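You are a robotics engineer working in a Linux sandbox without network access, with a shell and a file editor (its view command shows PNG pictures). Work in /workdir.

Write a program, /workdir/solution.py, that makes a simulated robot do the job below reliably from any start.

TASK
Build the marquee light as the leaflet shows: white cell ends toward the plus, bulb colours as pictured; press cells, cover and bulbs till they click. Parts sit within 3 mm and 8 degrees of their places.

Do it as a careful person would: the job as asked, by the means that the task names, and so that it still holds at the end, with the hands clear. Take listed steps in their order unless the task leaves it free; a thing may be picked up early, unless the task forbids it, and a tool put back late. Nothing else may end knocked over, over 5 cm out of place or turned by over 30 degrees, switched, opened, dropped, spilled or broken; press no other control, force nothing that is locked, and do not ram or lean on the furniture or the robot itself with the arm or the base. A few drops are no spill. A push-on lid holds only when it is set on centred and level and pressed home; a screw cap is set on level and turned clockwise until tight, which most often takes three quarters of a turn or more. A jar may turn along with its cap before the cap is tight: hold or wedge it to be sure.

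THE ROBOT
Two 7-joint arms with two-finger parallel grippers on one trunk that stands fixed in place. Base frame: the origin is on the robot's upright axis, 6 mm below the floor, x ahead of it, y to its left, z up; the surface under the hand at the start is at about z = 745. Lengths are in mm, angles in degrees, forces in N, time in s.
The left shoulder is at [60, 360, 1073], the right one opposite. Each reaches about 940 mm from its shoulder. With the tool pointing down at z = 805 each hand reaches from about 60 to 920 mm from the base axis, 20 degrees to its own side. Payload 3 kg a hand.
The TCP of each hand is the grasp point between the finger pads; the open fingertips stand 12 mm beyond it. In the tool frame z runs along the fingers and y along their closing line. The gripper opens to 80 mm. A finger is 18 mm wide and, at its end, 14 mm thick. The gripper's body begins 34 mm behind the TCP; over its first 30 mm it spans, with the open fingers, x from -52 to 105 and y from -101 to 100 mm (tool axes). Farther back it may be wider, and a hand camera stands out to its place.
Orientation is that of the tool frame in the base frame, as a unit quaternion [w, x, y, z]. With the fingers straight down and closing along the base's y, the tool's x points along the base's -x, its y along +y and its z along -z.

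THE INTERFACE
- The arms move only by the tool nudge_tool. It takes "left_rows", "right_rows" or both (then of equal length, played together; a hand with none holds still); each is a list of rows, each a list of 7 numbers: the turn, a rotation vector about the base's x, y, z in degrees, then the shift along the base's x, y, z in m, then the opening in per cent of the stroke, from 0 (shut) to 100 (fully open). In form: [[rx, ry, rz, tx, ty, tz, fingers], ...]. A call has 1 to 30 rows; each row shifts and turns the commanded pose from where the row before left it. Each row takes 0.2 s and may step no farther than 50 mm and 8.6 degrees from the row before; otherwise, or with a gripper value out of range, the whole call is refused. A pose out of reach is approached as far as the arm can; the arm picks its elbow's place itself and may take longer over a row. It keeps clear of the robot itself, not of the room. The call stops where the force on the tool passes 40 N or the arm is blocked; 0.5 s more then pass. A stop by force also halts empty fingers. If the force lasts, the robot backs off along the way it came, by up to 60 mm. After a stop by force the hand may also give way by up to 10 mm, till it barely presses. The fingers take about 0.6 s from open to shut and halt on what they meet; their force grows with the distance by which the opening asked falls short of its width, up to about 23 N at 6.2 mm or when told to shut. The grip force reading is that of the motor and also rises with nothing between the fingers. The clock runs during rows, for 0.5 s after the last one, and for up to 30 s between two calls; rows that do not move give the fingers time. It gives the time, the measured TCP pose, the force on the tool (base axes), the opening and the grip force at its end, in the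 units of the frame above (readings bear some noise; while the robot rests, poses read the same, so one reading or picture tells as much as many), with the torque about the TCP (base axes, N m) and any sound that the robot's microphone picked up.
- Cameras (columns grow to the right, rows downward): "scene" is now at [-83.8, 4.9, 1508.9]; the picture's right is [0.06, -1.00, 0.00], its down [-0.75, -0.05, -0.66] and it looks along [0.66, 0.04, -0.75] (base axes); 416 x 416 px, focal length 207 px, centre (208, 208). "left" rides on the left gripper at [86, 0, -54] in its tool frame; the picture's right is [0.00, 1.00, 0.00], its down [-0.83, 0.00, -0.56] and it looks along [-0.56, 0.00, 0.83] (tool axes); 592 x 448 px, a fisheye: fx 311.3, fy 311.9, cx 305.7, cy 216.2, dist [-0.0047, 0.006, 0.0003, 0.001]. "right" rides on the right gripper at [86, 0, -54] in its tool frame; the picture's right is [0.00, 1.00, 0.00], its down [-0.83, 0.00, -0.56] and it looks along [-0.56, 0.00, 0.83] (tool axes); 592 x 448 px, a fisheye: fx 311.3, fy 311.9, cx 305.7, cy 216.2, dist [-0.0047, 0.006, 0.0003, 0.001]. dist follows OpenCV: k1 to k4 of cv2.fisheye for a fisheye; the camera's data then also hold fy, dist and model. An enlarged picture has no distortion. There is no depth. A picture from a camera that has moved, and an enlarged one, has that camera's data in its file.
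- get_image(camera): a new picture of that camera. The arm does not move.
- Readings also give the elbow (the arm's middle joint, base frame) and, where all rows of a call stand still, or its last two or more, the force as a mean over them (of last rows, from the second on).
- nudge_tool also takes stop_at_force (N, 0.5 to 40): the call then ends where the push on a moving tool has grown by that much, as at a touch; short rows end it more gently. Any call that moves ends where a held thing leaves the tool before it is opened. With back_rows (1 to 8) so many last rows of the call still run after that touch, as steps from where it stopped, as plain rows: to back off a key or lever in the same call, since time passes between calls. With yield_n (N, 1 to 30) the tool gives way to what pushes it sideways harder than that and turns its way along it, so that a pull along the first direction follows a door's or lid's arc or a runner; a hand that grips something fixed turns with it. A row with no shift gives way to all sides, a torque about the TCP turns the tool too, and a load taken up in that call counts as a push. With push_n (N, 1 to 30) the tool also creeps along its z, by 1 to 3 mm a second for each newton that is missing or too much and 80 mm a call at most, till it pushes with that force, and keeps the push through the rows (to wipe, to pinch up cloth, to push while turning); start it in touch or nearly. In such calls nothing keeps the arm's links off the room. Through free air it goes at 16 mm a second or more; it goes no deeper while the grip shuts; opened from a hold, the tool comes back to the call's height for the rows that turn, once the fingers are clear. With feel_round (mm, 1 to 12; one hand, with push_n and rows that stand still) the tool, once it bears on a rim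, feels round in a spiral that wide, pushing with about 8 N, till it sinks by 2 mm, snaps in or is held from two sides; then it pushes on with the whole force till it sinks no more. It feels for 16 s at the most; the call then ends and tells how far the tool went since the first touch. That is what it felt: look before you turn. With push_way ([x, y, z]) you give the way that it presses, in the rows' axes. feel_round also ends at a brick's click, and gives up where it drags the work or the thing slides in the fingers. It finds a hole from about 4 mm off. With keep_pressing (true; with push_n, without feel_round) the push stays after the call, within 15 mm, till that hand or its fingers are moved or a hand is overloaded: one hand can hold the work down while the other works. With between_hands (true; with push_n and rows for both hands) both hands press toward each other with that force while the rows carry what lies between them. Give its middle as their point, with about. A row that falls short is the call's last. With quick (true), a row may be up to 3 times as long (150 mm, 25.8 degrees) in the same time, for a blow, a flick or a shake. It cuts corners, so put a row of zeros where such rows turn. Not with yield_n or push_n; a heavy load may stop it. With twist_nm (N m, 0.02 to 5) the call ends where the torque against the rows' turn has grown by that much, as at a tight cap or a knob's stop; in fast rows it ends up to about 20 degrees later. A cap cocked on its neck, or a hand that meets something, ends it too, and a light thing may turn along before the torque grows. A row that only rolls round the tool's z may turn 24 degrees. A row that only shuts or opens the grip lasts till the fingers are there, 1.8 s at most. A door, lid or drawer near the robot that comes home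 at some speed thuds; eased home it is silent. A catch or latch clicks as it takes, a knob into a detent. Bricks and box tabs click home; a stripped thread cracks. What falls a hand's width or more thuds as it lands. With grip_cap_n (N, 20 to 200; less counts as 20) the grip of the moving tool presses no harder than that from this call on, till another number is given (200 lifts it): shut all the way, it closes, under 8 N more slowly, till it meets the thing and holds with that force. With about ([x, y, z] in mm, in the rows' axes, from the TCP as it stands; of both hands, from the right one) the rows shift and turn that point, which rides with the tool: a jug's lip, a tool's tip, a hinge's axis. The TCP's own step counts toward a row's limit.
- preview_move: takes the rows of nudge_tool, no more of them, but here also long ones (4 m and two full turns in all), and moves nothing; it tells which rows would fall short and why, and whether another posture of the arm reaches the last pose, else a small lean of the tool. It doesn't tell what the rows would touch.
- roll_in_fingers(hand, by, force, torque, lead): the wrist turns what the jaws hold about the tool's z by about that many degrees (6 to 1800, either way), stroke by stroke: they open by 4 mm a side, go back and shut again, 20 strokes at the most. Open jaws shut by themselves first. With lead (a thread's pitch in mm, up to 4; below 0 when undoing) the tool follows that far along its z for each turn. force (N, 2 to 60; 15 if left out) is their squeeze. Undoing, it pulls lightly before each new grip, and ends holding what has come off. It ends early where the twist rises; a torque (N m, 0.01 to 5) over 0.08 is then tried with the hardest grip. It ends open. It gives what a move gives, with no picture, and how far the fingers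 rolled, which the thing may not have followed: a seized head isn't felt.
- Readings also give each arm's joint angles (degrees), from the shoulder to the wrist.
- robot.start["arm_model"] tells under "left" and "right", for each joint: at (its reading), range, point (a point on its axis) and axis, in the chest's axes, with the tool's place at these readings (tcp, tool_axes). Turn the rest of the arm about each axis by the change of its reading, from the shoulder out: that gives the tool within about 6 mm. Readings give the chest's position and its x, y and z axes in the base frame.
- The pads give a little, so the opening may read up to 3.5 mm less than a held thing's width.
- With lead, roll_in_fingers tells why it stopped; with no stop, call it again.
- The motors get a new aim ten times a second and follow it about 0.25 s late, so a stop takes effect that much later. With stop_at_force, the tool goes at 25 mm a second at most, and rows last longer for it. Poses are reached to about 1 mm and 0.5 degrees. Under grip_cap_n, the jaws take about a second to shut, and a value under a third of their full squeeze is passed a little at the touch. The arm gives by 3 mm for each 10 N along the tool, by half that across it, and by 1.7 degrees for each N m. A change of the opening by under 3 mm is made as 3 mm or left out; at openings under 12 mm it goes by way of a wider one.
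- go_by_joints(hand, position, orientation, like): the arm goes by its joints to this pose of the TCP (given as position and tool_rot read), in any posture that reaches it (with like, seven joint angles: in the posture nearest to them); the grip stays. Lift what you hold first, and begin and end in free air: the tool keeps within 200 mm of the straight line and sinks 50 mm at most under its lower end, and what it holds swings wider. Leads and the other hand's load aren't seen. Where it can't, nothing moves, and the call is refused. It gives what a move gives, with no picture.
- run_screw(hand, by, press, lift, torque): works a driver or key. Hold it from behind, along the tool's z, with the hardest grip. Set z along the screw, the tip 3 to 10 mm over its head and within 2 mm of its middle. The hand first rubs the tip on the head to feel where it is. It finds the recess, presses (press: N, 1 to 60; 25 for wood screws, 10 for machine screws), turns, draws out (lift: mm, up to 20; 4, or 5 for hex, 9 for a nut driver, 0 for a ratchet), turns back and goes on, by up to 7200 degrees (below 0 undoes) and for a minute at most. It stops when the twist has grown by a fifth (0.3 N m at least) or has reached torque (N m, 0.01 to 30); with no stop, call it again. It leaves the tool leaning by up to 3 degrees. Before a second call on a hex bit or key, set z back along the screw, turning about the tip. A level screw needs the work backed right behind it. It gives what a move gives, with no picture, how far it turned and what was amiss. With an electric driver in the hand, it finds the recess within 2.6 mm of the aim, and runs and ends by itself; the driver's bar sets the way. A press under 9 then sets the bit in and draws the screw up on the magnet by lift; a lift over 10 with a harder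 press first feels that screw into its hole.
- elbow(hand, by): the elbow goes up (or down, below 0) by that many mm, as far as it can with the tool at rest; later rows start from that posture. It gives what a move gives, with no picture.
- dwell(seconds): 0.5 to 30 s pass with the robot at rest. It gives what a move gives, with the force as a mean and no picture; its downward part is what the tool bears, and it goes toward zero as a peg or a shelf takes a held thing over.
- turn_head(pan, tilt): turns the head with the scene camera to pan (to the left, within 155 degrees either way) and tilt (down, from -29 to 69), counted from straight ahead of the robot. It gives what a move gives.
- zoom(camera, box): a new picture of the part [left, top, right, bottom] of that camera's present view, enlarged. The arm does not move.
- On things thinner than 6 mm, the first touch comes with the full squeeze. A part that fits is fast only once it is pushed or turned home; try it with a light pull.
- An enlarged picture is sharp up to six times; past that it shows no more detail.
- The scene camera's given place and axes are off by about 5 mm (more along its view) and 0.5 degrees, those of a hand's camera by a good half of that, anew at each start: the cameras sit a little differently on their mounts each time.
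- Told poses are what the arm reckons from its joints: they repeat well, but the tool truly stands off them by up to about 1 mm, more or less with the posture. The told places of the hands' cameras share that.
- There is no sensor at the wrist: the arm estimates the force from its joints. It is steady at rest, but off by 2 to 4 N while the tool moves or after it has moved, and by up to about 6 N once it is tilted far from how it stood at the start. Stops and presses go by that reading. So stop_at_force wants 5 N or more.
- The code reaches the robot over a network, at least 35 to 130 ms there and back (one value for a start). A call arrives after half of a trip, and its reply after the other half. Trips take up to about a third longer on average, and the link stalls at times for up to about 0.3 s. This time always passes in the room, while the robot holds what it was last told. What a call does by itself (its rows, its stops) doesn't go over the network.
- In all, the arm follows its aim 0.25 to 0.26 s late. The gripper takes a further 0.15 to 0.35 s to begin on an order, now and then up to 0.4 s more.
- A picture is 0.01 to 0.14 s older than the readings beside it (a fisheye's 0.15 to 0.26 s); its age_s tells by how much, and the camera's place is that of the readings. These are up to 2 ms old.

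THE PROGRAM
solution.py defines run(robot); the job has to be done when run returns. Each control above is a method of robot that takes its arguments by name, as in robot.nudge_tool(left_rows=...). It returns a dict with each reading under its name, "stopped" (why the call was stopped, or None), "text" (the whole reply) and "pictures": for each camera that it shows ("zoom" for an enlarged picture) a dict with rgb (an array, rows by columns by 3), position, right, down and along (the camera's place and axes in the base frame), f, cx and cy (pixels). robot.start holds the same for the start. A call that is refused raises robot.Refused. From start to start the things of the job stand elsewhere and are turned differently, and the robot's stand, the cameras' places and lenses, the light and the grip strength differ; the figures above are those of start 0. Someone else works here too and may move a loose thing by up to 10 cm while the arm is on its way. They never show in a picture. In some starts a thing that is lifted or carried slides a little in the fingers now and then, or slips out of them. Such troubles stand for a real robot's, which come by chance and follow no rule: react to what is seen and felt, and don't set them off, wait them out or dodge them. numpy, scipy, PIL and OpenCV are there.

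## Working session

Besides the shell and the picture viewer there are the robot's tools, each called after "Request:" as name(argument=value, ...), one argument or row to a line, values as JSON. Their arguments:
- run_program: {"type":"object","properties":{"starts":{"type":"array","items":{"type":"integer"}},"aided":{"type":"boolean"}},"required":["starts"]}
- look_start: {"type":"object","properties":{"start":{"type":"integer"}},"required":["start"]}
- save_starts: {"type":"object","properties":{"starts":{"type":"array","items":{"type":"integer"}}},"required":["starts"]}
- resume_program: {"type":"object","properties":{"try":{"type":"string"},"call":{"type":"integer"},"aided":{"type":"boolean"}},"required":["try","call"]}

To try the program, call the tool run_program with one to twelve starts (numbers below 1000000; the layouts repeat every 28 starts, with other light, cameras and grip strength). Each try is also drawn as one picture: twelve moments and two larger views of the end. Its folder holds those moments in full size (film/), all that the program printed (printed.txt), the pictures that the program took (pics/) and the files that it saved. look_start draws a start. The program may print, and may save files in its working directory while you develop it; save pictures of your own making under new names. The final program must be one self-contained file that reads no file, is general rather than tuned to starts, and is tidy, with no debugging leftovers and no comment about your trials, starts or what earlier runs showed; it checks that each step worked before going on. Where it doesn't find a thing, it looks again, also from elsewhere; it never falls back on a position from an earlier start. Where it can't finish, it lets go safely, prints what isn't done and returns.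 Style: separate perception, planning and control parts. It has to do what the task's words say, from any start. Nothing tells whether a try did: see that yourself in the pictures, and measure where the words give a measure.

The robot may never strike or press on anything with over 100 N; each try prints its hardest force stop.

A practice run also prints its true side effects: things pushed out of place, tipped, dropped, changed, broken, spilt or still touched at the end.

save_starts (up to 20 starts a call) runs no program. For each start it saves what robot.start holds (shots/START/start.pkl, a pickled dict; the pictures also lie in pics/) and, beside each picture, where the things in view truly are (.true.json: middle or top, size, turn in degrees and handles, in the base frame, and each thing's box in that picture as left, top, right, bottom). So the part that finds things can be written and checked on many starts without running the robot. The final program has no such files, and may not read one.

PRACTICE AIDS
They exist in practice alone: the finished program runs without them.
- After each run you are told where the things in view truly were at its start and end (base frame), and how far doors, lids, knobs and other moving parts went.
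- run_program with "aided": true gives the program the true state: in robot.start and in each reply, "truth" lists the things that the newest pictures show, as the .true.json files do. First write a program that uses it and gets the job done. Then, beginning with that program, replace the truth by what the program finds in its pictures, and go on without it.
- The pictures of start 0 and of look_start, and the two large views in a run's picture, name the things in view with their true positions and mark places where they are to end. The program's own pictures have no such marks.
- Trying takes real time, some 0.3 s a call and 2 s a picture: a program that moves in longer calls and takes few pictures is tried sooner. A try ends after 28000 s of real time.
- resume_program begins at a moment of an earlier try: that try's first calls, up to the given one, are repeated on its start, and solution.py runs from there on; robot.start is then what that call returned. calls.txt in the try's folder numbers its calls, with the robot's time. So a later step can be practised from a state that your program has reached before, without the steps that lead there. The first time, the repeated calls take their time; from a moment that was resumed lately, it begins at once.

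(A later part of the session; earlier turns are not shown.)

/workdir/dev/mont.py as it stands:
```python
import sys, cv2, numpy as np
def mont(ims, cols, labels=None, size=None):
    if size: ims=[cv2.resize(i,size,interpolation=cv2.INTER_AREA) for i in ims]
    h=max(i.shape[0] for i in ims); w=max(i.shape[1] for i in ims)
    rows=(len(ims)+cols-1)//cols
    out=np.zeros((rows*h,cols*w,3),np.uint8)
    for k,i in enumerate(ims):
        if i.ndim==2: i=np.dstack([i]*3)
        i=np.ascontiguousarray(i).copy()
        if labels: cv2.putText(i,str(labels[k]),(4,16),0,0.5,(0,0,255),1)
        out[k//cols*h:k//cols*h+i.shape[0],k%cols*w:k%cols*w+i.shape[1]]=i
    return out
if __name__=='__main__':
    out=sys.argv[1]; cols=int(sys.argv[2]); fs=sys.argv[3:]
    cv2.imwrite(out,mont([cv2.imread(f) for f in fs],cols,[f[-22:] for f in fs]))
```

```bash
cd /workdir && cat src/e_planning.py
```

```text
# ======================================================================================
# Planning: keeping clear
# ======================================================================================

LEAST_CLEARANCE, GOOD_CLEARANCE = 2.5, 9.
HEIGHT_WORTH = 1.8          # heights are known better than places, so a gap above counts for more
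TALL_MARGIN = 8.
CARRY_HEIGHT, HOVER_HEIGHT = 105., 78.


def clearance(world, points, ignore=None):
    """Each point's distance from the table and what stands on it, as far as that matters."""
    flat = points.reshape(-1, 3)
    gaps = np.minimum(HEIGHT_WORTH * (flat[:, 2] - world.table), world.room_at(flat) - TALL_MARGIN)
    low = np.flatnonzero(flat[:, 2] < world.table + 70)
    for thing in world.things:
        near = low[np.abs(flat[low, :2] - thing.pose[:2]).max(1) < thing.kind.size + GOOD_CLEARANCE]
        if thing is ignore or not len(near):
            continue
        blocks = np.float32(thing.kind.blocks[:1 if thing.standing else None])
        x, y, half_x, half_y, top, corner, bevel = blocks.T
        near = near[flat[near, 2] < thing.pose[2] + top.max() + GOOD_CLEARANCE]
        u, v, w = np.float32(to_local(level(thing.pose), flat[near])).T[..., None]
        aside = corner_distance(abs(u - x) - half_x, abs(v - y) - half_y, corner)
        above = np.maximum(w - top, HEIGHT_WORTH * (w - top))
        gaps[near] = np.minimum(gaps[near], corner_distance(aside, above, bevel).min(1))
    return gaps.reshape(points.shape[:-1])


def corner_distance(a, b, radius):
    """Signed distance from a rounded corner, given the distances from its two faces."""
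    a, b = a + radius, b + radius
    return np.hypot(np.maximum(a, 0), np.maximum(b, 0)) + np.minimum(np.maximum(a, b), 0) - radius


def crowding(world, points, ignore=None):
    """For each set of points, a cost that grows as they near things, and is infinite at a touch."""
    gaps = clearance(world, points, ignore)
    cost = np.sqrt((ramp(gaps, GOOD_CLEARANCE, LEAST_CLEARANCE) ** 4).sum(-1))
    return np.where(gaps.min(-1) < LEAST_CLEARANCE, np.inf, 2 * cost)


def hand_at(poses, openings):
    """Points on the hand; those of the fingers are set higher, as they are meant to come near the table."""
    points, spread = hand_points()
    points = (points + np.multiply.outer(openings, spread)) @ np.swapaxes(tool_axes(poses), -1, -2)
    return points + poses[..., None, :3] + np.outer(np.where(spread[:, 1], 3, -2), UP[:3])


def upright_near(world, arm, poses, room=130.):
    """Poses near the given ones at which the hand points down and is free to turn about."""
    poses = level(arm.within(poses, 340, 720))
    poses[..., 2] = np.maximum(poses[..., 2], world.table + CARRY_HEIGHT)
    for _ in range(12):
        lack = np.maximum(room - world.room_at(poses), 0)
        poses = arm.within(poses, 340, np.maximum(arm.distance(poses) - np.minimum(2 * lack, 30), 340))
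    return poses


def hover_over(world, poses):
    poses = np.array(poses)
    poses[..., 2] = np.maximum(poses[..., 2] + 45, world.table + HOVER_HEIGHT)
    return poses


def route(world, arm, start, end, room):
    """Upright poses from near `start` to near `end` on which the hand swings with the arm."""
    ends = upright_near(world, arm, np.array([start, end]), room)
    polar = np.column_stack([arm.azimuth(ends), arm.distance(ends), ends[:, 2]])
    way = [pose_of(*arm.shoulder + radius * direction(azimuth), z, start[YAW] + azimuth - polar[0, 0])
           for azimuth, radius, z in np.linspace(*polar, 2 + int(length(ends[1, :2] - ends[0, :2]) / 85))]
    return list(upright_near(world, arm, np.array(way), room))


def strain(world, arm, poses, ignore=None):
    """For each pose, a cost that grows toward the arm's limits, and is infinite beyond them."""
    poses = arm.unwound(poses)
    start, hover = upright_near(world, arm, poses), hover_over(world, poses)
    margin, joints = arm.follow([start, hover, poses])
    cost = 3 * ramp(margin, 15, 2) ** 2 + 4 * ramp(joints[:, 3], 70, 30) ** 2
    cost += crowding(world, arm.wrist_points(joints), ignore)
    cost += crowding(world, hand_at((start + hover) / 2, FULL_OPENING / 2), ignore)
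    return np.where(margin < 2, np.inf, cost)


def rate(world, arm, poses, openings, thing):
    """How awkward it is for an arm to take or leave `thing` at each of these tool poses."""
    flat, openings = poses.reshape(-1, 6), np.broadcast_to(openings, poses.shape[:-1]).ravel()
    cost = np.where(arm.distance(flat) < 905, 0., np.inf)
    for term in (lambda some: crowding(world, hand_at(flat[some], openings[some]), thing),
                 lambda some: strain(world, arm, flat[some], thing)):
        open_ones = np.flatnonzero(np.isfinite(cost))
        for first in range(0, len(open_ones), 600):
            cost[open_ones[first:first + 600]] += term(open_ones[first:first + 600])
    return cost.reshape(poses.shape[:-1])


def vantage(arm, target, height, turn=0., far=600.):
    """A tool pose whose camera looks at the target from as straight above as the arm allows."""
    eye = arm.within([*target[:2], target[2] + height], 280, far)
    yaw = arm.azimuth(target) + turn
    pose = pose_of(*eye, yaw, 20 - np.degrees(np.arctan2((target[:2] - eye[:2]) @ direction(yaw), height)))
    pose[:3] -= tool_axes(pose) @ CAMERA_PLACE
    return pose


def close_vantage(world, arm, target, turn=0.):
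    """A vantage for a close look that keeps the hand away from tall things."""
    poses = np.array([vantage(arm, target, 260, turn, far) for far in range(580 if turn else 630, 300, -20)])
    roomy = world.room_at(hand_at(poses, FULL_OPENING)).min(1) > 25
    return poses[roomy.argmax() if roomy.any() else -1]


# ======================================================================================
# Planning: grasps
# ======================================================================================

PICK_GAP, RELEASE_GAP, TIGHT_GAP = 15., 8., 6.
TIP_GAP = 2.2
PITCHES = (0, -12, -24, 22, 36, 50)


@dataclass(eq=False)
class Grasp:
    tool: np.ndarray        # pose of the hand
    part: np.ndarray        # pose of the thing that it goes with
    width: float
    cost: float
    firm: bool              # good enough to fit the thing with
    style: tuple            # equal for grasps that hold the thing alike

    def tool_for(self, part):
        return carried(self.tool, self.part, part)


def grasp_at(part, anchor, turn, pitch, width, under, cost=0., firm=True, low_side=2.5):
    """Pinches `anchor` of a level part so that the fingertips reach `under` mm below it.

    A leaning hand holds it toward the lower side of its pads.
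    """
    tool = pose_of(*to_world(level(part), np.array([anchor]))[0], part[YAW] + turn, pitch)
    cos, sin = direction(abs(pitch))
    across = low_side * ramp(abs(pitch), 0, 24)
    along = FINGERTIP + ((FINGER_HALF_WIDTH - across) * sin - under) / cos
    tool[:3] -= tool_axes(tool) @ [-np.sign(pitch) * across, 0, max(along, 5)]
    return Grasp(tool, part, width, cost, firm, (*anchor, turn, pitch, low_side, firm))


def lying_bulb_grasps(part):
    """A bulb can be stood up only if the fingers close square to its stem, leaning well over."""
    middle, width, under = (0, 0, 0), 2 * GLOBE_RADIUS, GLOBE_RADIUS - TIP_GAP
    for turn, pitch, cost in ((180, 50, 0), (180, 45, .5), (180, 40, 1.5), (0, -24, 2.5), (0, -29, 3)):
        yield grasp_at(part, middle, turn, pitch, width, under, cost)
    for turn, pitch in product(range(0, 360, 15), PITCHES):
        askew = abs(wrap(2 * turn)) / 2
        if askew <= 45:
            anchor, span, cost = middle, width, abs(pitch) / 40 + (askew / 35) ** 2
        else:
            anchor, span, cost = (6 * ramp(askew, 45, 80), 0, 0), 35, abs(pitch) / 40 + 10 - askew / 18
        yield grasp_at(part, anchor, turn, pitch, span, under, cost, False)
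        if pitch == PITCHES[-1]:
            yield grasp_at(part, anchor, turn, pitch, span, under, cost + 6, False, low_side=-.5)


def standing_bulb_grasps(part):
    for yaw, (turn, pitch) in product(range(0, 360, 15), [(180, 0), (180, -12), (180, -24), (0, 25), (0, 50)]):
        yield grasp_at(pose_of(*part[:3], yaw, 90), (0, 0, 0), turn, pitch, 2 * GLOBE_RADIUS,
                       GLOBE_RADIUS - TIP_GAP, abs(pitch) / 25)


def pinches(kind):
    """Where a flat or long part can be pinched: (anchor, closing direction, width, cost, firm)."""
    if kind is CELL:
        return ([((x, 0, 0), 90, 14, abs(x) / 6, x == 0) for x in (0, -10, 10, -18, 18)]
                + [((0, y, 0), 0, 50, 3 + abs(y) / 2, False) for y in (0, -4, 4, -7, 7)])
    if kind is COVER:
        return [((x, 0, 10), 90, 29.4, abs(x) / 8, x == 0) for x in (0, -15, 15, -30, 30)]
    if kind is ONE:
        return [((0, y, 7), 0, 36, abs(y - 4) / 8, abs(y - 4) < 25) for y in (4, -8, 16, -20, 28, -35, -50)]
    return [((*43 * direction(angle), 7), angle, 36, abs(angle - 45) / 25, angle > -20) for angle in range(45, -121, -15)]


def grasps_of(thing):
    if thing.kind in BULBS:
        return list((standing_bulb_grasps if thing.standing else lying_bulb_grasps)(thing.pose))
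    return [grasp_at(thing.pose, anchor, closing + side, pitch, width, 7 - TIP_GAP, cost + abs(pitch) / 12, firm, 5.5)
            for (anchor, closing, width, cost, firm), side, pitch in product(pinches(thing.kind), (-90, 90), PITCHES)]


# ======================================================================================
# Planning: transfers
# ======================================================================================

REGRASP_COST, DEAD_END_COST = 6., 40.


@dataclass(eq=False)
class Transfer:
    """One arm takes a thing and leaves it at `goal`: in a seat, or on the table for a better grasp."""
    cost: float
    arm: Kinematics = None
    grasp: Grasp = None
    opening: float = FULL_OPENING
    goal: np.ndarray = None
    seat: np.ndarray = None


def cheapest(transfers, count=1):
    return sorted((t for t in transfers if np.isfinite(t.cost)), key=lambda t: t.cost)[:count]


def rate_grasps(world, arm, thing, grasps, parts, gap):
    """Costs of each grasp (rows) with the thing at each of these poses (columns)."""
    tools = np.array([grasp.tool_for(parts) for grasp in grasps]).reshape(len(grasps), len(parts), 6)
    return rate(world, arm, tools, np.array([grasp.width + gap for grasp in grasps])[:, None], thing)


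def ways_to_take(world, arm, thing):
    """The best feasible grasp of each style, as transfers that lack a goal."""
    ways = [Transfer(grasp.cost + cost, arm, grasp, grasp.width + gap)
            for grasp in grasps_of(thing) for gap, cost in ((PICK_GAP, 0), (TIGHT_GAP, 3))]
    tools = np.array([way.grasp.tool for way in ways])
    costs = rate(world, arm, tools, [way.opening for way in ways], thing)
    for failed in thing.failed:
        costs += 3 * ramp(length(difference(tools, failed)), 40, 10)
    ways = cheapest([replace(way, cost=way.cost + cost) for way, cost in zip(ways, costs)], None)
    return cheapest({way.grasp.style: way for way in reversed(ways)}.values(), None)


def ways_to_seat(world, thing, ways, seats):
    """Completes ways of one arm with the best seat for each; a symmetric part may turn in its seat."""
    ways = [way for way in ways if way.grasp.firm]
    if not ways or not seats:
        return []
    turns = range(0, 360, max(thing.kind.symmetry, 6))
    seats = np.array([seat + pose_of(0, 0, 0, turn) for seat in seats for turn in turns])
    goals = world.on_board(seats)
    costs = rate_grasps(world, ways[0].arm, thing, [way.grasp for way in ways], goals, RELEASE_GAP)
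    return [replace(way, cost=way.cost + row.min(), goal=goals[row.argmin()], seat=seats[row.argmin()])
            for way, row in zip(ways, costs)]


def free_places(world, arms, thing):
    """Poses on the open table at which the thing can be laid down, with a cost for each."""
    kind = thing.kind
    low, high = world.area.min(0)[0], world.area.max(0)[0]
    spots = np.array([spot for spot in product(*map(np.arange, low, high, (15, 15)))
                      if cv2.pointPolygonTest(world.area, np.float32(spot).tolist(), True) > 30])
    pitch = LYING_PITCH if kind in BULBS else 0
    places = np.array([[pose_of(*spot, world.table + kind.rest, yaw, pitch) for yaw in range(0, 360, 20)] for spot in spots])
    footprint = np.vstack([resample(rectangle(*b[2:4], b[5], b[:2]), 12)[0] for b in kind.blocks[-12:]])
    gaps = world.free_space(thing).at(to_world(level(places), at_height(footprint, 0))).min(-1)
    costs = 5 * ramp(gaps, 35, 10) ** 2 + length(spots - world.board.pose[:2])[:, None] / 300
    costs[gaps < 10] = np.inf
    chosen = []
    for spot in np.argsort(costs.min(1) + ramp(np.max([arm.distance(spots) for arm in arms], 0), 700, 900)):
        if np.isfinite(costs[spot].min()) and len(chosen) < 24 and all(length(spots[chosen] - spots[spot]) > 50):
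            chosen.append(spot)
    usable = np.isfinite(costs[chosen])
    return places[chosen][usable], costs[chosen][usable]


def ways_by_table(world, arms, thing, takes, seats):
    """Transfers that lay the thing down where one of the arms can take it well and seat it."""
    places, place_costs = free_places(world, arms, thing)
    if not len(places):
        return []
    onward = DEAD_END_COST + np.min([arm.distance(places) for arm in arms], 0) / 50
    for arm in arms:
        later = [Transfer(grasp.cost, arm, grasp) for grasp in grasps_of(Thing(thing.kind, places[0]))]
        for way in cheapest(ways_to_seat(world, thing, later, seats), 2):
            onward = np.minimum(onward, way.cost + rate_grasps(world, arm, thing, [way.grasp], places, PICK_GAP)[0])
    best = np.argsort(onward + place_costs)[:150]
    goals, rest = places[best], (onward + place_costs)[best] + REGRASP_COST
    if thing.kind not in BULBS:
        slant = thing.pose - level(thing.pose)
        goals = goals + slant + thing.kind.size * np.sin(np.radians(length(slant))) * UP
    transfers = []
    for way in (way for ways in takes for way in ways[:4]):
        costs = rate_grasps(world, way.arm, thing, [way.grasp], goals, PICK_GAP)[0] + rest
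        transfers.append(replace(way, cost=way.cost + costs.min(), goal=goals[costs.argmin()]))
    return transfers


def plan_transfer(world, arms, thing, seats):
    """The next move that brings a thing toward one of these seats, or None if there is none."""
    takes = [ways_to_take(world, arm, thing) for arm in arms]
    transfers = cheapest(way for ways in takes for way in ways_to_seat(world, thing, ways, seats))
    if not transfers or transfers[0].cost > 2 * REGRASP_COST:
        transfers = cheapest(transfers + ways_by_table(world, arms, thing, takes, seats))
    return transfers[0] if transfers else None


def plan_set_down(world, arms, thing, transfer):
    """Where to leave a held thing: on the open table, or else where it came from."""
    transfers = cheapest(ways_by_table(world, arms, thing, [[transfer]], []))
    return transfers[0].goal if transfers else thing.pose


def plan_press(world, arms, thing, point):
    """An arm and a tool pose whose shut fingertips rest on a point of the thing, or None."""
    tools = np.array([pose_of(*point, yaw, pitch) for yaw in range(0, 360, 10) for pitch in PITCHES])
    tools[:, :3] -= FINGERTIP * tool_axes(tools)[..., 2]
    costs = np.array([rate(world, arm, tools, 0., thing) + abs(tools[:, PITCH]) / 10 for arm in arms])
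    index, best = np.unravel_index(costs.argmin(), costs.shape)
    return (arms[index], tools[best]) if np.isfinite(costs.min()) else None
```

```bash
cd /workdir && cat src/f_control.py src/g_job.py
```

```text
# ======================================================================================
# Control
# ======================================================================================

FREE_PACE, CARRY_PACE, NEAR_PACE, FINE_PACE = 45., 30., 8., 2.      # mm a row
GIVE = np.array([.15, .15, .3])                                     # mm per N, along the tool's axes
PAD_BOX = [136, 108, 476, 448]


class Setback(Exception):
    """Something didn't go as planned; the job has to look again."""


class Arm(Kinematics):
    """Moves one arm and takes the pictures of its hand's camera."""

    def __init__(self, robot, side):
        super().__init__(robot.start, side)
        self.robot, self.reply = robot, robot.start
        self.lens = robot.start['pictures'][side]
        self.mount = np.zeros(6)
        self.opening = FULL_OPENING
        self.aim = self.pose
        self.clicked = False

    def read(self, name):
        return np.array(self.reply[f'{self.side}_{name}'], float)

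    @property
    def pose(self):
        tool = Rotation.from_quat(np.roll(self.read('tool_rot'), -1)).as_matrix()
        return self.unwound([*self.read('position'), *angles(tool @ FINGERS_DOWN)])

    @property
    def holding(self):
        return self.opening == 0 and self.read('grip_width') > 5

    @property
    def lag(self):
        """How far above its aim something holds the hand."""
        return self.pose[2] - self.aim[2]

    def picture(self, box):
        picture = self.robot.zoom(camera=self.side, box=[int(edge) for edge in box])['pictures']['zoom']
        return View(picture, self.pose[:3], tool_axes(self.pose), self.read('grip_width'), self.mount)

    def picture_of(self, target, radius):
        ray = unit(((target[:3] - self.pose[:3]) @ tool_axes(self.pose) - CAMERA_PLACE - self.mount[:3]) @ CAMERA_AXES)
        size = np.array(self.lens['rgb'].shape[1::-1])
        half = min(self.lens['f'] * np.arctan(radius / length(target[:3] - self.eye)), size.min() / 2)
        middle = [self.lens['cx'], self.lens['cy']] + self.lens['f'] * np.arccos(ray[2]) * unit(ray[:2])
        middle = np.clip(middle, half, size - half)
        return self.picture([*(middle - half), *(middle + half)])

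    @property
    def eye(self):
        return self.pose[:3] + tool_axes(self.pose) @ CAMERA_PLACE

    def _note(self, reply):
        self.reply = reply
        self.clicked |= any(sound in str(reply.get('heard')) for sound in ('snap', 'click'))
        if reply['stopped']:
            self.aim = self.pose
            raise Setback(reply['stopped'])

    def move(self, *poses, pace=None, **options):
        """Goes through the poses in straight lines."""
        pace = pace or (CARRY_PACE if self.holding else FREE_PACE)
        way = [self.aim]
        for pose in poses:
            change = self.unwound(pose) - way[-1]
            count = int(np.ceil(max(length(change[:3]) / pace, length(change[3:]) / 8, 1)))
            way += list(way[-1] + np.outer(np.arange(1, count + 1) / count, change))
        way = np.array(way)
        turns = Rotation.from_matrix(axes(way[1:]) @ np.swapaxes(axes(way[:-1]), 1, 2)).as_rotvec(degrees=True)
        rows = at_height(np.hstack([turns, np.diff(way[:, :3], axis=0) / 1000]), 100 * self.opening / FULL_OPENING)
        for first in range(0, len(rows), 30):
            self._note(self.robot.nudge_tool(**{f'{self.side}_rows': rows[first:first + 30].tolist()}, **options))
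        self.aim = way[-1]

    def go(self, *poses, pace=None):
        """Moves through free air and comes to rest."""
        self.move(*poses, poses[-1], pace=pace)
        if length((self.pose - self.aim)[:3]) > 5:
            self.aim = self.pose
            raise Setback('the arm fell short')

    def settle(self, pose):
        """Goes to a pose and works off the error that the joints' friction leaves."""
        self.go(pose, pace=NEAR_PACE)
        for _ in range(3):
            error = difference(self.pose, self.aim)
            if length(error[:2]) < .4 and abs(error[2]) < .7 and np.abs(error[3:]).max() < .3:
                break
            self.aim = self.aim + .7 * error
            self.move(pose)

    def set_fingers(self, opening):
        self.opening = min(opening, FULL_OPENING)
        self.move(self.aim, self.aim)

    def turn_to(self, pose):
        """Turns the upright hand by its last joint, which also puts the elbow back on top."""
        pose = self.unwound(pose)
        like = self.upright(pose[None])[0]
        orientation = np.roll(Rotation.from_matrix(tool_axes(pose)).as_quat(), 1)
        try:
            self._note(self.robot.go_by_joints(hand=self.side, position=pose[:3].tolist(),
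                                               orientation=orientation.tolist(), like=like.tolist()))
            self.aim = self.pose
        except self.robot.Refused:
            self.go(pose)

    def travel(self, world, pose, room=130.):
        """Goes to a pose by way of upright ones that keep clear of everything on the table."""
        pose = self.unwound(pose)
        way = route(world, self, self.aim, pose, room)
        if self.aim[2] < world.table + HOVER_HEIGHT - 5:
            way = [hover_over(world, self.aim), *way]
        self.go(*way)
        turned = pose_of(*way[-1][:3], pose[YAW])
        if abs(turned[YAW] - self.aim[YAW]) > 15 or np.abs(self.read('joint angles')[[2, 4]]).max() > 6:
            self.turn_to(turned)
        self.go(pose)

    def lower_to(self, pose):
        """Goes straight down, the last part slowly; a touch just short of the pose is the table."""
        self.go(pose + (self.aim[2] - pose[2]) * UP, pose + 30 * UP, pace=2 * NEAR_PACE)
        try:
            self.move(*(pose + height * UP for height in (5, 3.5, 2.4, 1.6, .8, 0)), pace=4, stop_at_force=10)
        except Setback:
            if self.pose[2] > pose[2] + 3:
                raise
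            self.move(pose + (self.pose[2] - pose[2] + .8) * UP)

    def press(self, pose, limit):
        """Presses down toward a pose, a little harder each time, till it clicks or the force is at its limit."""
        tool = tool_axes(pose)
        give = pose_of(*tool @ (GIVE * tool[2]))
        for force in range(8, limit + 12, 4):
            if self.clicked or self.read('force')[2] > limit or self.pose[2] < pose[2] - 6:
                break
            self.move(pose + (self.pose[2] - pose[2]) * UP - force * give, pace=FINE_PACE)
        self.move(pose + (self.pose[2] - pose[2]) * UP)


# ======================================================================================
# The job
# ======================================================================================

TRIES_PER_PART, MOST_SURVEYS = 9, 5
PROBES = [(0, 0), (0, 0), (1.1, 0), (-1.1, 0), (0, 1.1), (0, -1.1)]


class Unfinished(Exception):
    """The job can't be taken any further."""


class Job:
    def __init__(self, robot):
        self.robot = robot
        self.arms = [Arm(robot, side) for side in ('left', 'right')]
        self.facing = robot.start['head pan, tilt'][0]
        self.world = None
        self.busy = None            # the arm that is over the table; the other one waits aside
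        self.transfer = None        # what it is carrying
        self.handled = None
        self.surveys = 0

    def waiting_pose(self, arm):
        azimuth = self.facing - 40 * arm.sense
        return pose_of(*arm.shoulder + 420 * direction(azimuth), USUAL_TABLE + 255, azimuth)

    def use(self, arm):
        if self.busy not in (None, arm):
            self.busy.travel(self.world, self.waiting_pose(self.busy))
        self.busy = arm
        return arm

    def arm_for(self, target):
        return self.use(min(self.arms, key=lambda arm: max(arm.distance(target), 680) - 40 * (arm is self.busy)))

    # Looking

    def get_bearings(self):
        """Finds the board, calibrates both hands' cameras on it and takes stock of the table."""
        for arm in self.arms:
            arm.go(self.waiting_pose(arm))
        self.world = World(pose_of(*self.spot_board()[:2], USUAL_TABLE))
        for arm in sorted(self.arms, key=lambda arm: -arm.distance(self.world.board.pose)):
            self.calibrate(self.use(arm))
        self.survey()

    def spot_board(self):
        for turn in (0, 35, -35):
            if turn:
                self.robot.turn_head(pan=self.facing + turn, tilt=50)
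            place = board_in_scene(self.robot.get_image(camera='scene')['pictures']['scene'])
            if place is not None:
                return place
        raise Unfinished('the board is nowhere to be seen')

    def calibrate(self, arm):
        target, views = self.world.board.pose + BOARD_TOP * UP, []
        for height, turn, far in ((330, -60 * arm.sense, 540), (330, 70 * arm.sense, 540), (340, 0, 600)):
            arm.go(vantage(arm, target, height, turn, far))
            views.append(arm.picture_of(target, 185))
        board = find_board(views[-1:], target)
        if board is None:
            raise Setback('the board is no longer where it was')
        arm.mount, board = calibrate([arm.picture(PAD_BOX), *views], board)
        self.world = World(board)

    def survey(self):
        """Looks over the whole table from high up, each time from somewhat other places."""
        if self.surveys == MOST_SURVEYS:
            raise Unfinished('a part is nowhere to be seen')
        frame = pose_of(*self.world.board.pose[:3], self.facing)
        spots = np.array([(ahead, side * aside, 0.) for side in (1, -1)
                          for ahead, aside in ((-130, 150), (130, 150), (130, 450), (-130, 450))])
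        spots[:, :2] += 50 * direction(90 * self.surveys) * (self.surveys > 0)
        self.surveys += 1
        views = []
        for arm in sorted(self.arms, key=lambda arm: arm is not self.busy):
            for target in to_world(frame, spots):
                if arm is min(self.arms, key=lambda other: other.distance(target)):
                    pose = vantage(self.use(arm), target, 470)
                    if arm.aim[2] < self.world.table + 200:
                        arm.travel(self.world, level(arm.within(pose, 340, 500)) - 120 * UP)
                    arm.go(pose)
                    views.append(arm.picture_of(target, 230))
        board = find_board(views, self.world.board.pose + BOARD_TOP * UP)
        if board is not None and length(difference(board, self.world.board.pose)) > 6:
            self.world.move_board(board)
        self.world.map_room(self.world.take_in(views, frame[:2] - (420, 750), frame[:2] + (450, 750)))

    def look_at(self, target, radius=125., turn=0.):
        """Takes a close look and brings what is known of that part of the table up to date."""
        arm = self.arm_for(target)
        arm.opening = 0 if arm.holding else FULL_OPENING
        arm.travel(self.world, close_vantage(self.world, arm, target[:3], turn))
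        view = arm.picture_of(target, radius)
        self.world.take_in([view], target[:2] - radius - 40, target[:2] + radius + 40)
        return view

    def inspect_board(self):
        """Finds the board again, and checks that what was fitted sits in its place."""
        for radius, turn in ((175, 0), (280, 30)):
            view = self.look_at(self.world.board.pose, radius, turn)
            if not self.world.follow_board([view]):
                board = find_board([view], self.world.board.pose + BOARD_TOP * UP)
                if board is None:
                    continue
                self.world.move_board(board)
                if not self.world.follow_board([view]):
                    continue
            self.world.check_seats(view)
            return
        self.survey()

    # Handling

    def take(self, thing, transfer):
        """Checks the thing's pose from just above it, then grips and lifts it."""
        arm, grasp = self.use(transfer.arm), transfer.grasp
        arm.opening = transfer.opening
        thing.failed.append(grasp.tool)
        arm.travel(self.world, hover_over(self.world, grasp.tool))
        pose, support = self.world.refine(thing.kind, grasp.part, [arm.picture_of(thing.pose, thing.kind.size + 15)])
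        change = np.abs(difference(pose, grasp.part))
        if support < LEAST_SUPPORT or length(change[:2]) > 6 or change[YAW] > 15:
            raise Setback(f'the {thing.kind.name} is not where it was')
        shift = difference(pose, grasp.part)
        transfer.grasp = grasp = replace(grasp, tool=grasp.tool_for(grasp.part + level(shift)), part=pose)
        thing.pose = pose
        arm.lower_to(grasp.tool)
        arm.set_fingers(0)
        if not arm.holding or grasp.firm and abs(arm.read('grip_width') + 1 - grasp.width) > 2:
            arm.set_fingers(transfer.opening)
            raise Setback(f'the fingers missed the {thing.kind.name}')
        self.transfer = transfer
        arm.go(hover_over(self.world, grasp.tool), pace=2 * NEAR_PACE)

    def carry_over(self, thing, goal):
        arm, grasp = self.transfer.arm, self.transfer.grasp
        reach = length(to_world(grasp.part, at_height(thing.kind.outline, 0)) - grasp.tool[:3]).max()
        arm.travel(self.world, hover_over(self.world, grasp.tool_for(goal)), max(130, reach + 25))
        if not arm.holding:
            raise Setback(f'the {thing.kind.name} slipped out')

    def measure_held(self, thing):
        """Measures how the thing sits in the fingers."""
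        arm, grasp = self.transfer.arm, self.transfer.grasp
        guess = carried(grasp.part, grasp.tool, arm.pose)
        pose, support = measure_in_hand(thing.kind, guess, arm.picture_of(guess, thing.kind.size + 10))
        if support > LEAST_SUPPORT:
            self.transfer.grasp = replace(grasp, tool=arm.pose, part=pose)
        return support > LEAST_SUPPORT

    def let_go(self, thing, gap):
        arm, grasp = self.transfer.arm, self.transfer.grasp
        thing.pose, self.transfer = carried(grasp.part, grasp.tool, arm.pose), None
        arm.set_fingers(arm.read('grip_width') + 1 + gap)
        arm.go(hover_over(self.world, arm.aim), pace=2 * NEAR_PACE)

    def lay_down(self, thing, goal):
        self.carry_over(thing, goal)
        with suppress(Setback):
            self.transfer.arm.lower_to(self.transfer.grasp.tool_for(goal) + UP)
        self.let_go(thing, PICK_GAP)

    def line_up(self, thing):
        """The tool pose at which the held part sits in its seat, from pictures of both."""
        arm, seat = self.transfer.arm, self.transfer.seat
        if not self.world.follow_board([arm.picture_of(self.world.on_board(seat), 200)]):
            self.inspect_board()
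            raise Setback('the board is no longer where it was')
        if not self.measure_held(thing):
            raise Setback(f'the {thing.kind.name} has shifted in the fingers')
        tool = self.transfer.grasp.tool_for(self.world.on_board(seat))
        if not np.isfinite(rate(self.world, arm, tool + UP, arm.read('grip_width') + 4, thing)):
            raise Setback(f'the {thing.kind.name} sits too far askew in the fingers')
        return tool

    def insert(self, thing):
        """Lowers the held part into its seat; where it bears on the rim, it is lined up anew."""
        arm, depth = self.transfer.arm, thing.kind.depth
        self.carry_over(thing, self.transfer.goal)
        for probe in PROBES:
            tool = self.line_up(thing)
            tool[:3] = to_world(level(tool), at_height([probe], 0))[0]
            arm.settle(tool + (depth + 3) * UP)
            arm.clicked = False
            for height in np.maximum([depth - 2, depth - 5, 1], thing.kind.catch - .5):
                arm.move(tool + height * UP, pace=FINE_PACE)
                if arm.lag > 1.5:
                    break
            if arm.pose[2] < tool[2] + thing.kind.catch + 2.7:
                break
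            arm.go(hover_over(self.world, tool), pace=NEAR_PACE)
        else:
            raise Setback(f'the {thing.kind.name} does not go in')
        if thing.kind.catch:
            arm.press(tool, 25)
        seat = self.transfer.seat
        self.let_go(thing, RELEASE_GAP)
        thing.seat = seat

    def press_home(self, thing):
        """Presses on a part that is in its seat but hasn't clicked, with the shut fingertips."""
        top = thing.pose[:3] + thing.kind.blocks[0, 4] * UP[:3]
        plan = plan_press(self.world, self.arms, thing, top)
        if plan is None:
            return False
        arm, tool = plan
        self.use(arm).opening = 0
        arm.travel(self.world, hover_over(self.world, tool))
        arm.clicked = False
        arm.settle(tool + 12 * UP)
        with suppress(Setback):
            arm.move(tool + UP, pace=1, stop_at_force=10)
        arm.press(arm.aim, 31)
        arm.go(hover_over(self.world, tool), pace=2 * NEAR_PACE)
        return arm.clicked

    def fit(self, thing):
        arm = self.transfer.arm
        self.insert(thing)
        thing.home = arm.clicked or not thing.kind.catch
        self.inspect_board()
        for _ in range(2):
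            if thing.seat is not None and not thing.home:
                thing.home = self.press_home(thing)
                self.inspect_board()

    def recover(self, thing):
        """After a setback: puts down what the hand still holds, and sees where things are now."""
        arm, transfer = self.busy, self.transfer
        if transfer and arm.holding:
            self.lay_down(thing, plan_set_down(self.world, self.arms, thing, transfer))
        elif transfer:
            self.transfer = None
            self.world.things.remove(thing)
            self.look_at(pose_of(*arm.pose[:2], self.world.table), 220)
            if self.world.missing(thing.kind):
                self.survey()
        self.inspect_board()

    # The leaflet's steps

    def next_move(self, thing, seats):
        """A transfer of this thing, or else of a neighbour that is in the fingers' way."""
        others = [other for kind in PARTS for other in self.world.loose(kind) if other is not thing]
        gaps = {other: length((other.pose - thing.pose)[:2]) - other.kind.size - thing.kind.size for other in others}
        for mover in [thing, *sorted((other for other in others if gaps[other] < 30), key=gaps.get)]:
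            transfer = plan_transfer(self.world, self.arms, mover, seats if mover is thing else [])
            if transfer:
                return mover, transfer
        thing.failed.append(thing.pose)
        raise Setback(f'there is no way to take the {thing.kind.name}')

    def advance(self, kind, seats):
        """Brings one part of a kind a step nearer to its seat."""
        if not self.world.loose(kind):
            self.survey()
            return
        thing = min(self.world.loose(kind), key=lambda t: (len(t.failed), length((t.pose - self.world.board.pose)[:2])))
        self.look_at(thing.pose, max(125, kind.size + 50), (0, 35, -35)[len(thing.failed) % 3])
        if thing not in self.world.things:
            return
        self.handled, transfer = self.next_move(thing, seats)
        self.take(self.handled, transfer)
        if transfer.seat is None:
            self.lay_down(self.handled, transfer.goal)
            self.handled.failed.clear()
        else:
            self.fit(self.handled)

    def fill(self, kind, seats):
        """Does one step of the leaflet."""
        upset = False
        for _ in range(TRIES_PER_PART * (len(seats) + 1)):
            try:
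                if upset:
                    self.recover(self.handled)
                    upset = False
                if not self.world.open_seats(seats):
                    return
                self.advance(kind, self.world.open_seats(seats))
            except Setback as setback:
                print(f'Trying again: {setback}')
                upset = True
        raise Unfinished(f'the {kind.name} could not be fitted')

    def withdraw(self):
        """Lets go of what is still held, as low as the hand can go, and takes the hands clear."""
        with suppress(Setback):
            if self.transfer and self.busy.holding:
                self.lay_down(self.handled, plan_set_down(self.world, self.arms, self.handled, self.transfer))
        with suppress(Setback):
            self.use(None)

    def report(self):
        for kind, seats in STEPS:
            fitted = self.world.seated(kind) if self.world else []
            if len(fitted) < len(seats):
                print(f'Not done: {len(seats) - len(fitted)} x {kind.name} not fitted')
            if not all(thing.home for thing in fitted):
                print(f'Not sure: a {kind.name} is in its place, but no click was heard')


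def run(robot):
    job = Job(robot)
    try:
        job.get_bearings()
        for kind, seats in STEPS:
            job.fill(kind, seats)
        print('All parts are in their places.')
    except (Unfinished, Setback, robot.Refused) as reason:
        print(f'Stopping: {reason}')
    job.withdraw()
    job.report()
```

```bash
cd /workdir && cat dev/dbg.py dev/build.sh dev/rl.py dev/lg.sh dev/ed.py; ls dev runs sv
```

```text
# ---------------- development wrapper
import sys, pickle, time, traceback
_run = run
def run(robot):
    out = sys.stdout; sys.stdout = open('log.txt', 'w', buffering=1); np.set_printoptions(precision=1, suppress=True, linewidth=200, floatmode='fixed')
    G = globals(); D = dict(views=[], plans=[], start={k: v for k, v in robot.start.items() if k != 'pictures'}); now = [0]; truth = {}; J = []
    def f(x): return '[' + ' '.join('%.1f' % v for v in np.ravel(x)) + ']'
    def hook(owner, name, after=None, before=None):
        old = G[name] if owner is None else getattr(owner, name)
        def new(*a, **k):
            if before: before(*a, **k)
            r = old(*a, **k)
            if after: after(r, *a, **k)
            return r
        G.__setitem__(name, new) if owner is None else setattr(owner, name, new)
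    def view(r, self, picture, tcp, tool, width, mount):
        self.n = len(D['views']); D['views'].append(dict(pic={**picture, 'rgb': cv2.imencode('.jpg', picture['rgb'], [1, 98, cv2.IMWRITE_JPEG_SAMPLING_FACTOR, 0x111111])[1]}, tcp=tcp, tool=tool, width=width, mount=mount, by=[s.name for s in traceback.extract_stack() if s.name not in ('new', 'view', 'picture', 'picture_of')][-2:], world=snap(J[0].world) if J[0].world else None))
    def snap(w): return dict(table=w.table, things=[(t.kind.name, t.pose.copy(), t.seat, t.home, list(t.failed)) for t in w.things])
    def note(self, reply):
        now[0] = reply['t']
        if reply.get('heard') or reply['stopped']: print('    !', reply['t'], reply.get('heard'), str(reply['stopped']).split(':')[-1][:45], f(reply[self.side + '_position']), f(reply[self.side + '_force']), reply[self.side + '_grip_width'])
    def moved(r, self, *p, pace=None, **k):
        by = traceback.extract_stack()[-3].name
        if by in ('insert', 'press', 'feel_in'): print('      ', by, 'err', f(difference(self.pose, self.aim)[:3]), 'z %.1f' % (self.pose[2] - D.get('z', 0)), 'F', f(self.read('force')), self.read('grip_width'))
    def lined(r, *a): D['z'] = r[2]; print('    tool', f(r))
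    def planned(p, w, arms, th, seats):
        D['plans'].append((snap(w), w.things.index(th)))
        print('PLAN', len(D['plans']) - 1, now[0], th.kind.name, f(th.pose), p and f"{p.arm.side} c={p.cost:.1f} r={p.arm.distance(p.grasp.tool):.0f} {f(p.grasp.style)} -> {f(p.grasp.tool_for(p.goal))} {'table' if p.seat is None else f(p.seat[:2])}")
    def roomed(r, w, top):
        D['room'] = dict(room=w.room.distances > 0, leaflet=w.leaflet.distances > 0, lean=w.lean, origin=w.room.origin, area=w.area); D.setdefault('first', snap(w)); cv2.imwrite('top.jpg', top.rgb.transpose(1, 0, 2)[::-1, ::-1, ::-1])
        print('SURVEY', now[0], {k.name: len(w.loose(k)) + len(w.seated(k)) for k in PARTS + HOLDERS if len(w.loose(k)) + len(w.seated(k)) != k.count})
    def refined(r, w, kind, pose, views):
        if traceback.extract_stack()[-3].name == 'take': print('    hover v%d' % views[0].n, f(difference(r[0], pose)), '%.2f' % r[1])
    def checked(r, w, view):
        for t in w.things:
            if hasattr(t, 'check'): print('    check v%d' % view.n, t.kind.name, '%.2f' % t.check[0], f(t.check[1]), t.seat is not None); del t.check
    def b0(w, views): w.old = w.board.pose
    hook(Job, '__init__', lambda r, s, *a: J.append(s)); hook(View, '__init__', view); hook(Arm, '_note', None, note); hook(Arm, 'move', moved); hook(Job, 'line_up', lined); hook(None, 'plan_transfer', planned)
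    hook(World, 'map_room', roomed); hook(World, 'refine', refined); hook(World, 'check_seats', checked)
    hook(World, 'follow_board', lambda r, w, views: print('    board v%d' % views[0].n, f(difference(w.board.pose, w.old)[:4]), '%.2f' % w.board.support, 'z%.1f' % w.board.pose[2]), b0)
    hook(None, 'measure_in_hand', lambda r, kind, guess, view: print('    held v%d' % view.n, f((r[0] - guess)[:3] @ view.tool), f(difference(r[0], guess)[3:]), '%.2f' % r[1], 'w', view.width))
    hook(None, 'calibrate', lambda r, *a: print('CAL', np.round(r[0], 2).tolist(), f(r[1])))
    hook(Job, 'press_home', lambda r, *a: print('    PRESS_HOME', r))
    def limit(*a):
        if len(D['plans']) > 50: raise Unfinished('dev limit')
        if J[0].handled and len(J[0].handled.failed) > 3: raise Unfinished('dev failures')
        D['n'] = D.get('n', 0) + 1
        if D['n'] > 7: raise Unfinished('dev setbacks')
    hook(Job, 'recover', None, limit)
    t0 = time.time(); c0 = time.process_time()
    try: _run(robot)
    except Exception: traceback.print_exc(file=sys.stdout)
    print('END sim %.0f real %.0f cpu %.0f' % (now[0], time.time() - t0, time.process_time() - c0)); pickle.dump(D, open('data.pkl', 'wb')); sys.stdout = out
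#!/bin/bash
cd /workdir; cat src/[a-z]_*.py > solution.py; [ "$1" = final ] || cat dev/dbg.py >> solution.py; python3 -c "import solution" && wc -l solution.py
from lib import *
KINDS={k.name:k for k in PARTS+[BOARD,RACK,CRADLE]}
class Run:
    def __init__(s,name):
        s.dir=sorted(glob.glob(f'/workdir/runs/*start{name}') if '_' not in str(name) else glob.glob(f'/workdir/runs/{name}'))[-1]; s.D=pickle.load(open(s.dir+'/data.pkl','rb')); s.arms=[Kinematics(s.D['start'],h) for h in('left','right')]
    def view(s,n):
        d=s.D['views'][n]; v=View({**d['pic'],'rgb':cv2.imdecode(d['pic']['rgb'],1)},d['tcp'],d['tool'],d['width'],d['mount']); v.n=n; return v
    def by(s,name): return [i for i,d in enumerate(s.D['views']) if d['by'][-1]==name]
    def world(s,snap=None):
        snap=snap or s.D['first']; T=[Thing(KINDS[n],p.copy(),seat,home,list(fl)) for n,p,seat,home,fl in snap['things']]; W=World(T[0].pose); W.things=T; W.board=T[0]; W.table=snap['table']; D=s.D.get('room')
        if D: W.room=DistanceMap(D['room'],D['origin']); W.area=D['area']; W.leaflet=DistanceMap(D['leaflet'],D['origin']); W.lean=D['lean']
        return W
    def at(s,n): return s.world(s.D['views'][n]['world'])
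    def plan(s,n): W=s.world(s.D['plans'][n][0]); return W,W.things[s.D['plans'][n][1]]
    def show(s,n,after=True,size=480,over=True):
        W=s.at(min(n+after,len(s.D['views'])-1)); return cv2.resize(draw(s.view(n),[(t.kind,t.pose) for t in W.things]*over),(size,size),interpolation=cv2.INTER_AREA)
def out(ims,cols=4,labels=None): cv2.imwrite('/workdir/v/a.png',mont(ims,cols,labels))
#!/bin/bash
# lg.sh run [level]
f=/workdir/runs/$1/log.txt
sed -e 's/-0\.0\b/0/g; s/\.0\b//g' $f | { case ${2:-1} in 0) grep -v "^    [^!]\|^PLAN\|snap None\|^CAL";; 1) grep -v "^      \|^    tool\|^CAL";; *) cat;; esac; } | sed 's/^ *//' | cut -c1-140
import re,glob
def sub(mod,old,new,count=1):
    f=glob.glob(f'/workdir/src/{mod}_*.py')[0]; s=open(f).read()
    assert s.count(old)>=1 and (count==0 or s.count(old)==count),(mod,s.count(old),old[:70]); open(f,'w').write(s.replace(old,new))
def put(mod,text):
    """replace the def/class whose header starts `text`"""
    f=glob.glob(f'/workdir/src/{mod}_*.py')[0]; s=open(f).read(); text=text.strip('\n')
    ind,head=re.match(r'( *)((?:def|class) \w+)',text).groups()
    ms=list(re.finditer(r'^'+ind+head+r'\b.*\n(?:(?:'+ind+r' .*)?\n)*',s,re.M)); assert len(ms)==1,(head,len(ms)); m=ms[0]
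    tail=len(m.group())-len(m.group().rstrip('\n')); open(f,'w').write(s[:m.start()]+text+'\n'*tail+s[m.end():])
dev:
ba.pkl
ba.py
base0.py
base1.py
build.sh
col.py
data27.pkl
data27b.pkl
data27c.pkl
data27d.pkl
dbg.py
e1.py
e10.py
e11.py
e2.py
e3.py
e4.py
e5.py
e6.py
e7.py
e8.py
e9.py
ed.py
kin.py
kin27.pkl
last.sh
lg.sh
lib.py
meas.py
meas2.py
mont.py
p1.py
p2.py
p3.py
p4.py
p5.py
rl.py
t1.py
t10.py
t11.py
t12.py
t13.py
t14.py
t2.py
t3.py
t4.py
t5.py
t6.py
t7.py
t8.py
t9.py
truth.py

runs:
003_start0
004_start0
005_start0
006_start25
006_start4
007_start14
007_start2
007_start22
007_start24
007_start26
007_start27
007_start4
007_start7
008_start27
009_start27
010_start27
011_start27
012_start27
013_start27
014_start27
015_start28
015_start30
015_start32
015_start50
016_start50
017_start29
017_start31
017_start33

sv:
28.pkl
28.png
30.pkl
30.png
32.pkl
32.png
50.pkl
50.png
w28.pk
w30.pk
w32.pk
w50.pk
```

```bash
cd /workdir && cat dev/lib.py dev/t4.py dev/t11.py dev/t13.py dev/truth.py; ls shots | head -50; ls shots/1 shots/1/pics; ls runs/017_start29 runs/017_start29/pics | head -30
```

```text
import sys,pickle,glob,time
sys.path.insert(0,'/workdir/dev')
exec(''.join(open(f).read() for f in sorted(glob.glob('/workdir/src/[a-z]_*.py'))))
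from mont import mont
np.set_printoptions(precision=2,suppress=True,linewidth=170)
def quat(q): return Rotation.from_quat([*q[1:],q[0]]).as_matrix()
def load(s):
    return pickle.load(open(sorted(glob.glob(f'/workdir/sv/{s}.pkl'))[-1],'rb'))
def mkview(d,mount=np.zeros(6)):
    p=dict(d['pic'])
    if 'reading' not in d: return View(p,d['pose'][0],d['pose'][1],d['w'],mount)
    p['rgb']=cv2.imdecode(p['rgb'],1); r=d['reading']; h=d['side']
    return View(p,np.array(r[h+'_position']),quat(r[h+'_tool_rot']),r[h+'_grip_width'],mount)
def draw(view,items,mask=False,k=1,crop=None):
    im=np.ascontiguousarray(view.rgb[...,::-1])
    if mask: im[~view.clear]=im[~view.clear]//2+np.uint8([60,0,0])
    im=cv2.resize(im,None,fx=k,fy=k,interpolation=cv2.INTER_CUBIC); U=[]
    for kind,pose in items:
        P=[p for s in kind.edges for _,p,_ in s.edges(to_local(pose,view.eye))] or [at_height(resample(rectangle(*b[2:4],centre=b[:2]),2)[0],b[4]) for b in kind.blocks]
        uv=(view.project(to_world(pose,np.vstack(P)))+.5)*k-.5; U.append(uv)
        for u in np.clip(uv,-9999,9999): cv2.circle(im,tuple(np.int32(u*16).tolist()),14,(0,255,0),-1,cv2.LINE_AA,4)
    if crop:
        U=np.vstack(U); c=(U.min(0)+U.max(0))/2; s=int(np.ptp(U,axis=0).max()*1.15); im=cv2.resize(cv2.getRectSubPix(im,(s,s),tuple(c.tolist())),(crop,crop),interpolation=cv2.INTER_AREA)
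    return im
from lib import *
from truth import things as true_things
def build(s,verbose=True):
    L=load(s); D=L['data']; t0=time.time(); T=L['truth']; B=np.array(T[0]['centre']); M={}; P={}; extra={}
    for h in ('left','right'):
        V=[mkview(d) for d in D[::-1] if d['side']==h and d['tag'] in('board','fingers')]
        pose,_=next(TopView(V[-1:],B[:2]-230,B[:2]+230,761).sightings(BOARD)); pose[2]-=16
        M[h],P[h]=calibrate(V,pose)
        if verbose>1: print(h,M[h],P[h],measure(BOARD.edges,P[h],V[1:],(1,1,1,1,0,0),(1,))[1])
    W=World(P['left']); V=[mkview(d,M[d['side']]) for d in D if d['tag']=='survey']; t1=time.time()
    top=W.take_in(V,B[:2]-[420,750],B[:2]+[450,750]); W.map_room(top)
    err=[]
    for t in T[1:]:
        n=t['name'].replace('globe ','').replace('gold ','').replace('light ',''); c=[x for x in W.things if x.kind.name==n]
        if not c: err.append(n+' none'); continue
        off={'numeral one':(-11,0,6),'numeral five':(8,22,6)}.get(n,(6.5,0,0) if 'bulb' in n else (0,0,0))
        x=min(c,key=lambda x:length(x.pose[:2]-t['centre'][:2])); e=to_world(x.pose,np.array([off]))[0]-t['centre']; dy=wrap(x.pose[3]-t['yaw'])
        if abs(e).max()>3.5 or abs(dy)>8 and 'bulb' not in n: err.append(f"{n} {t['centre']} {e.round(0)} {dy:.0f} tilt {t['tilt']}")
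    cnt={k.name:len(W.loose(k)) for k in PARTS+[RACK,CRADLE] if len(W.loose(k))!=k.count}
    if verbose: print(s,'z %.1f %.1f'%tuple(P[h][2]-B[2]+15 for h in P),cnt,err,'min %.2f %.2f'%(min(t.score for t in W.things if t.kind in PARTS),min(t.support for t in W.things if t.kind in PARTS)),[round(t.score,2) for t in W.things if t.kind in(RACK,CRADLE)],'%.1fs'%(time.time()-t1))
    im=np.ascontiguousarray(top.rgb[...,::-1]); im[W.room.distances==0]=im[W.room.distances==0]//2+np.uint8([0,0,100]); im[W.leaflet.distances==0]=im[W.leaflet.distances==0]//2+np.uint8([100,0,0])
    for t in W.things:
        for _,o,_ in t.kind.patches: cv2.polylines(im,[top.cells(to_world(level(t.pose),at_height(o,0)))],True,(0,255,0))
        cv2.polylines(im,[top.cells(to_world(t.pose,np.array([[0,0,0],[24,0,0]])))],False,(255,0,0))
    cv2.imwrite(f'../sv/{s}.png',im.transpose(1,0,2)[::-1,::-1])
    pickle.dump(dict(M=M,things=[(t.kind.name,t.pose) for t in W.things],room=W.room.distances>0,leaflet=W.leaflet.distances>0,lean=W.lean,origin=W.room.origin,area=W.area,start=L['start'],extra=extra),open(f'../sv/w{s}.pk','wb'))
if __name__=='__main__':
    for s in sys.argv[2:]: build(int(s),int(sys.argv[1]))
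from lib import *
KINDS={k.name:k for k in PARTS+[BOARD,RACK,CRADLE]}
def world(s):
    D=pickle.load(open(f'../sv/w{s}.pk','rb')); W=World(D['things'][0][1]); W.things+=[Thing(KINDS[n],p) for n,p in D['things'][1:]]; W.room=DistanceMap(D['room'],D['origin']); W.area=D['area']; W.leaflet=DistanceMap(D['leaflet'],D['origin']); W.lean=D['lean']
    return W,[Kinematics(D['start'],h) for h in('left','right')]
def sim(s,verbose):
    W,arms=world(s); t0=time.time(); out=[]
    for kind,seats in STEPS:
        seats=list(seats)
        for th in sorted(W.loose(kind),key=lambda t:length(t.pose[:2]-W.board.pose[:2])):
            o=''
            for n in range(4):
                p=plan_transfer(W,arms,th,seats)
                if p is None: o+=f'!NONE({th.pose.round()} r={min(a.distance(th.pose) for a in arms):.0f})'; break
                if verbose: print('  ',kind.name,p.arm.side,'%.1f'%p.cost,p.grasp.tool.round(),'->',p.grasp.tool_for(p.goal).round(),p.seat)
                o+=f'{p.arm.side[0]}{p.grasp.tool[4]:.0f}:{p.cost:.0f}'; th.pose=p.goal
                if p.seat is not None: break
            if p is None or p.seat is None: o+='!FAIL'; th.seat=np.array(seats[0]); th.pose=W.on_board(th.seat)
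            else: th.seat=p.seat
            seats=[x for x in seats if length(th.seat[:2]-x[:2])>1]; out.append(o)
    print(s,'%.0fs'%(time.time()-t0),' '.join(out))
if __name__=='__main__':
    for s in sys.argv[2:]: sim(int(s),int(sys.argv[1]))
from t11 import *
def why(W,arms,th,n=6):
    G=grasps_of(th); T=np.array([g.tool for g in G]); P=hand_at(T,np.array([g.width+PICK_GAP for g in G])); C=clearance(W,P,th); S=np.min([strain(W,a,T,th) for a in arms],0)
    print(th.kind.name,th.pose,W.table)
    for i in np.argsort(-C.min(1)+100*~np.isfinite(S))[:n]: print('  ',np.round(G[i].style,0),'%.1f %.1f'%(C[i].min(),S[i]),hand_points()[0][C[i].argmin()],P[i,C[i].argmin()])
    for t in W.things:
        if length(t.pose[:2]-th.pose[:2])<t.kind.size+50 and t is not th: print('   near',t.kind.name,t.pose)
if __name__=='__main__':
    W,arms=world(int(sys.argv[1])); xy=np.array(sys.argv[2:4],float); why(W,arms,min(W.things,key=lambda t:length(t.pose[:2]-xy)))
import json,pickle,numpy as np
def things(s):
    th={}
    for c in ['left','right','scene']:
        for t in json.load(open(f'/workdir/shots/{s%28}/pics/000_{c}.true.json'))['things']:
            th[(t['name'],tuple(t['centre']))]=t
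    return list(th.values())
0
1
10
11
12
13
14
15
16
17
18
19
2
20
21
22
23
24
25
26
27
3
4
5
6
7
8
9
shots/1:
pics
start.pkl

shots/1/pics:
000_left.json
000_left.png
000_left.true.json
000_right.json
000_right.png
000_right.true.json
000_scene.json
000_scene.png
000_scene.true.json
runs/017_start29:
calls.txt
data.pkl
film
film.png
log.txt
pics
printed.txt
solution.py
top.jpg

runs/017_start29/pics:
000_left.json
000_left.png
000_right.json
000_right.png
000_scene.json
000_scene.png
004_scene.json
004_scene.png
006_zoom.json
006_zoom.png
009_zoom.json
009_zoom.png
011_zoom.json
011_zoom.png
012_zoom.json
012_zoom.png
019_zoom.json
019_zoom.png
```

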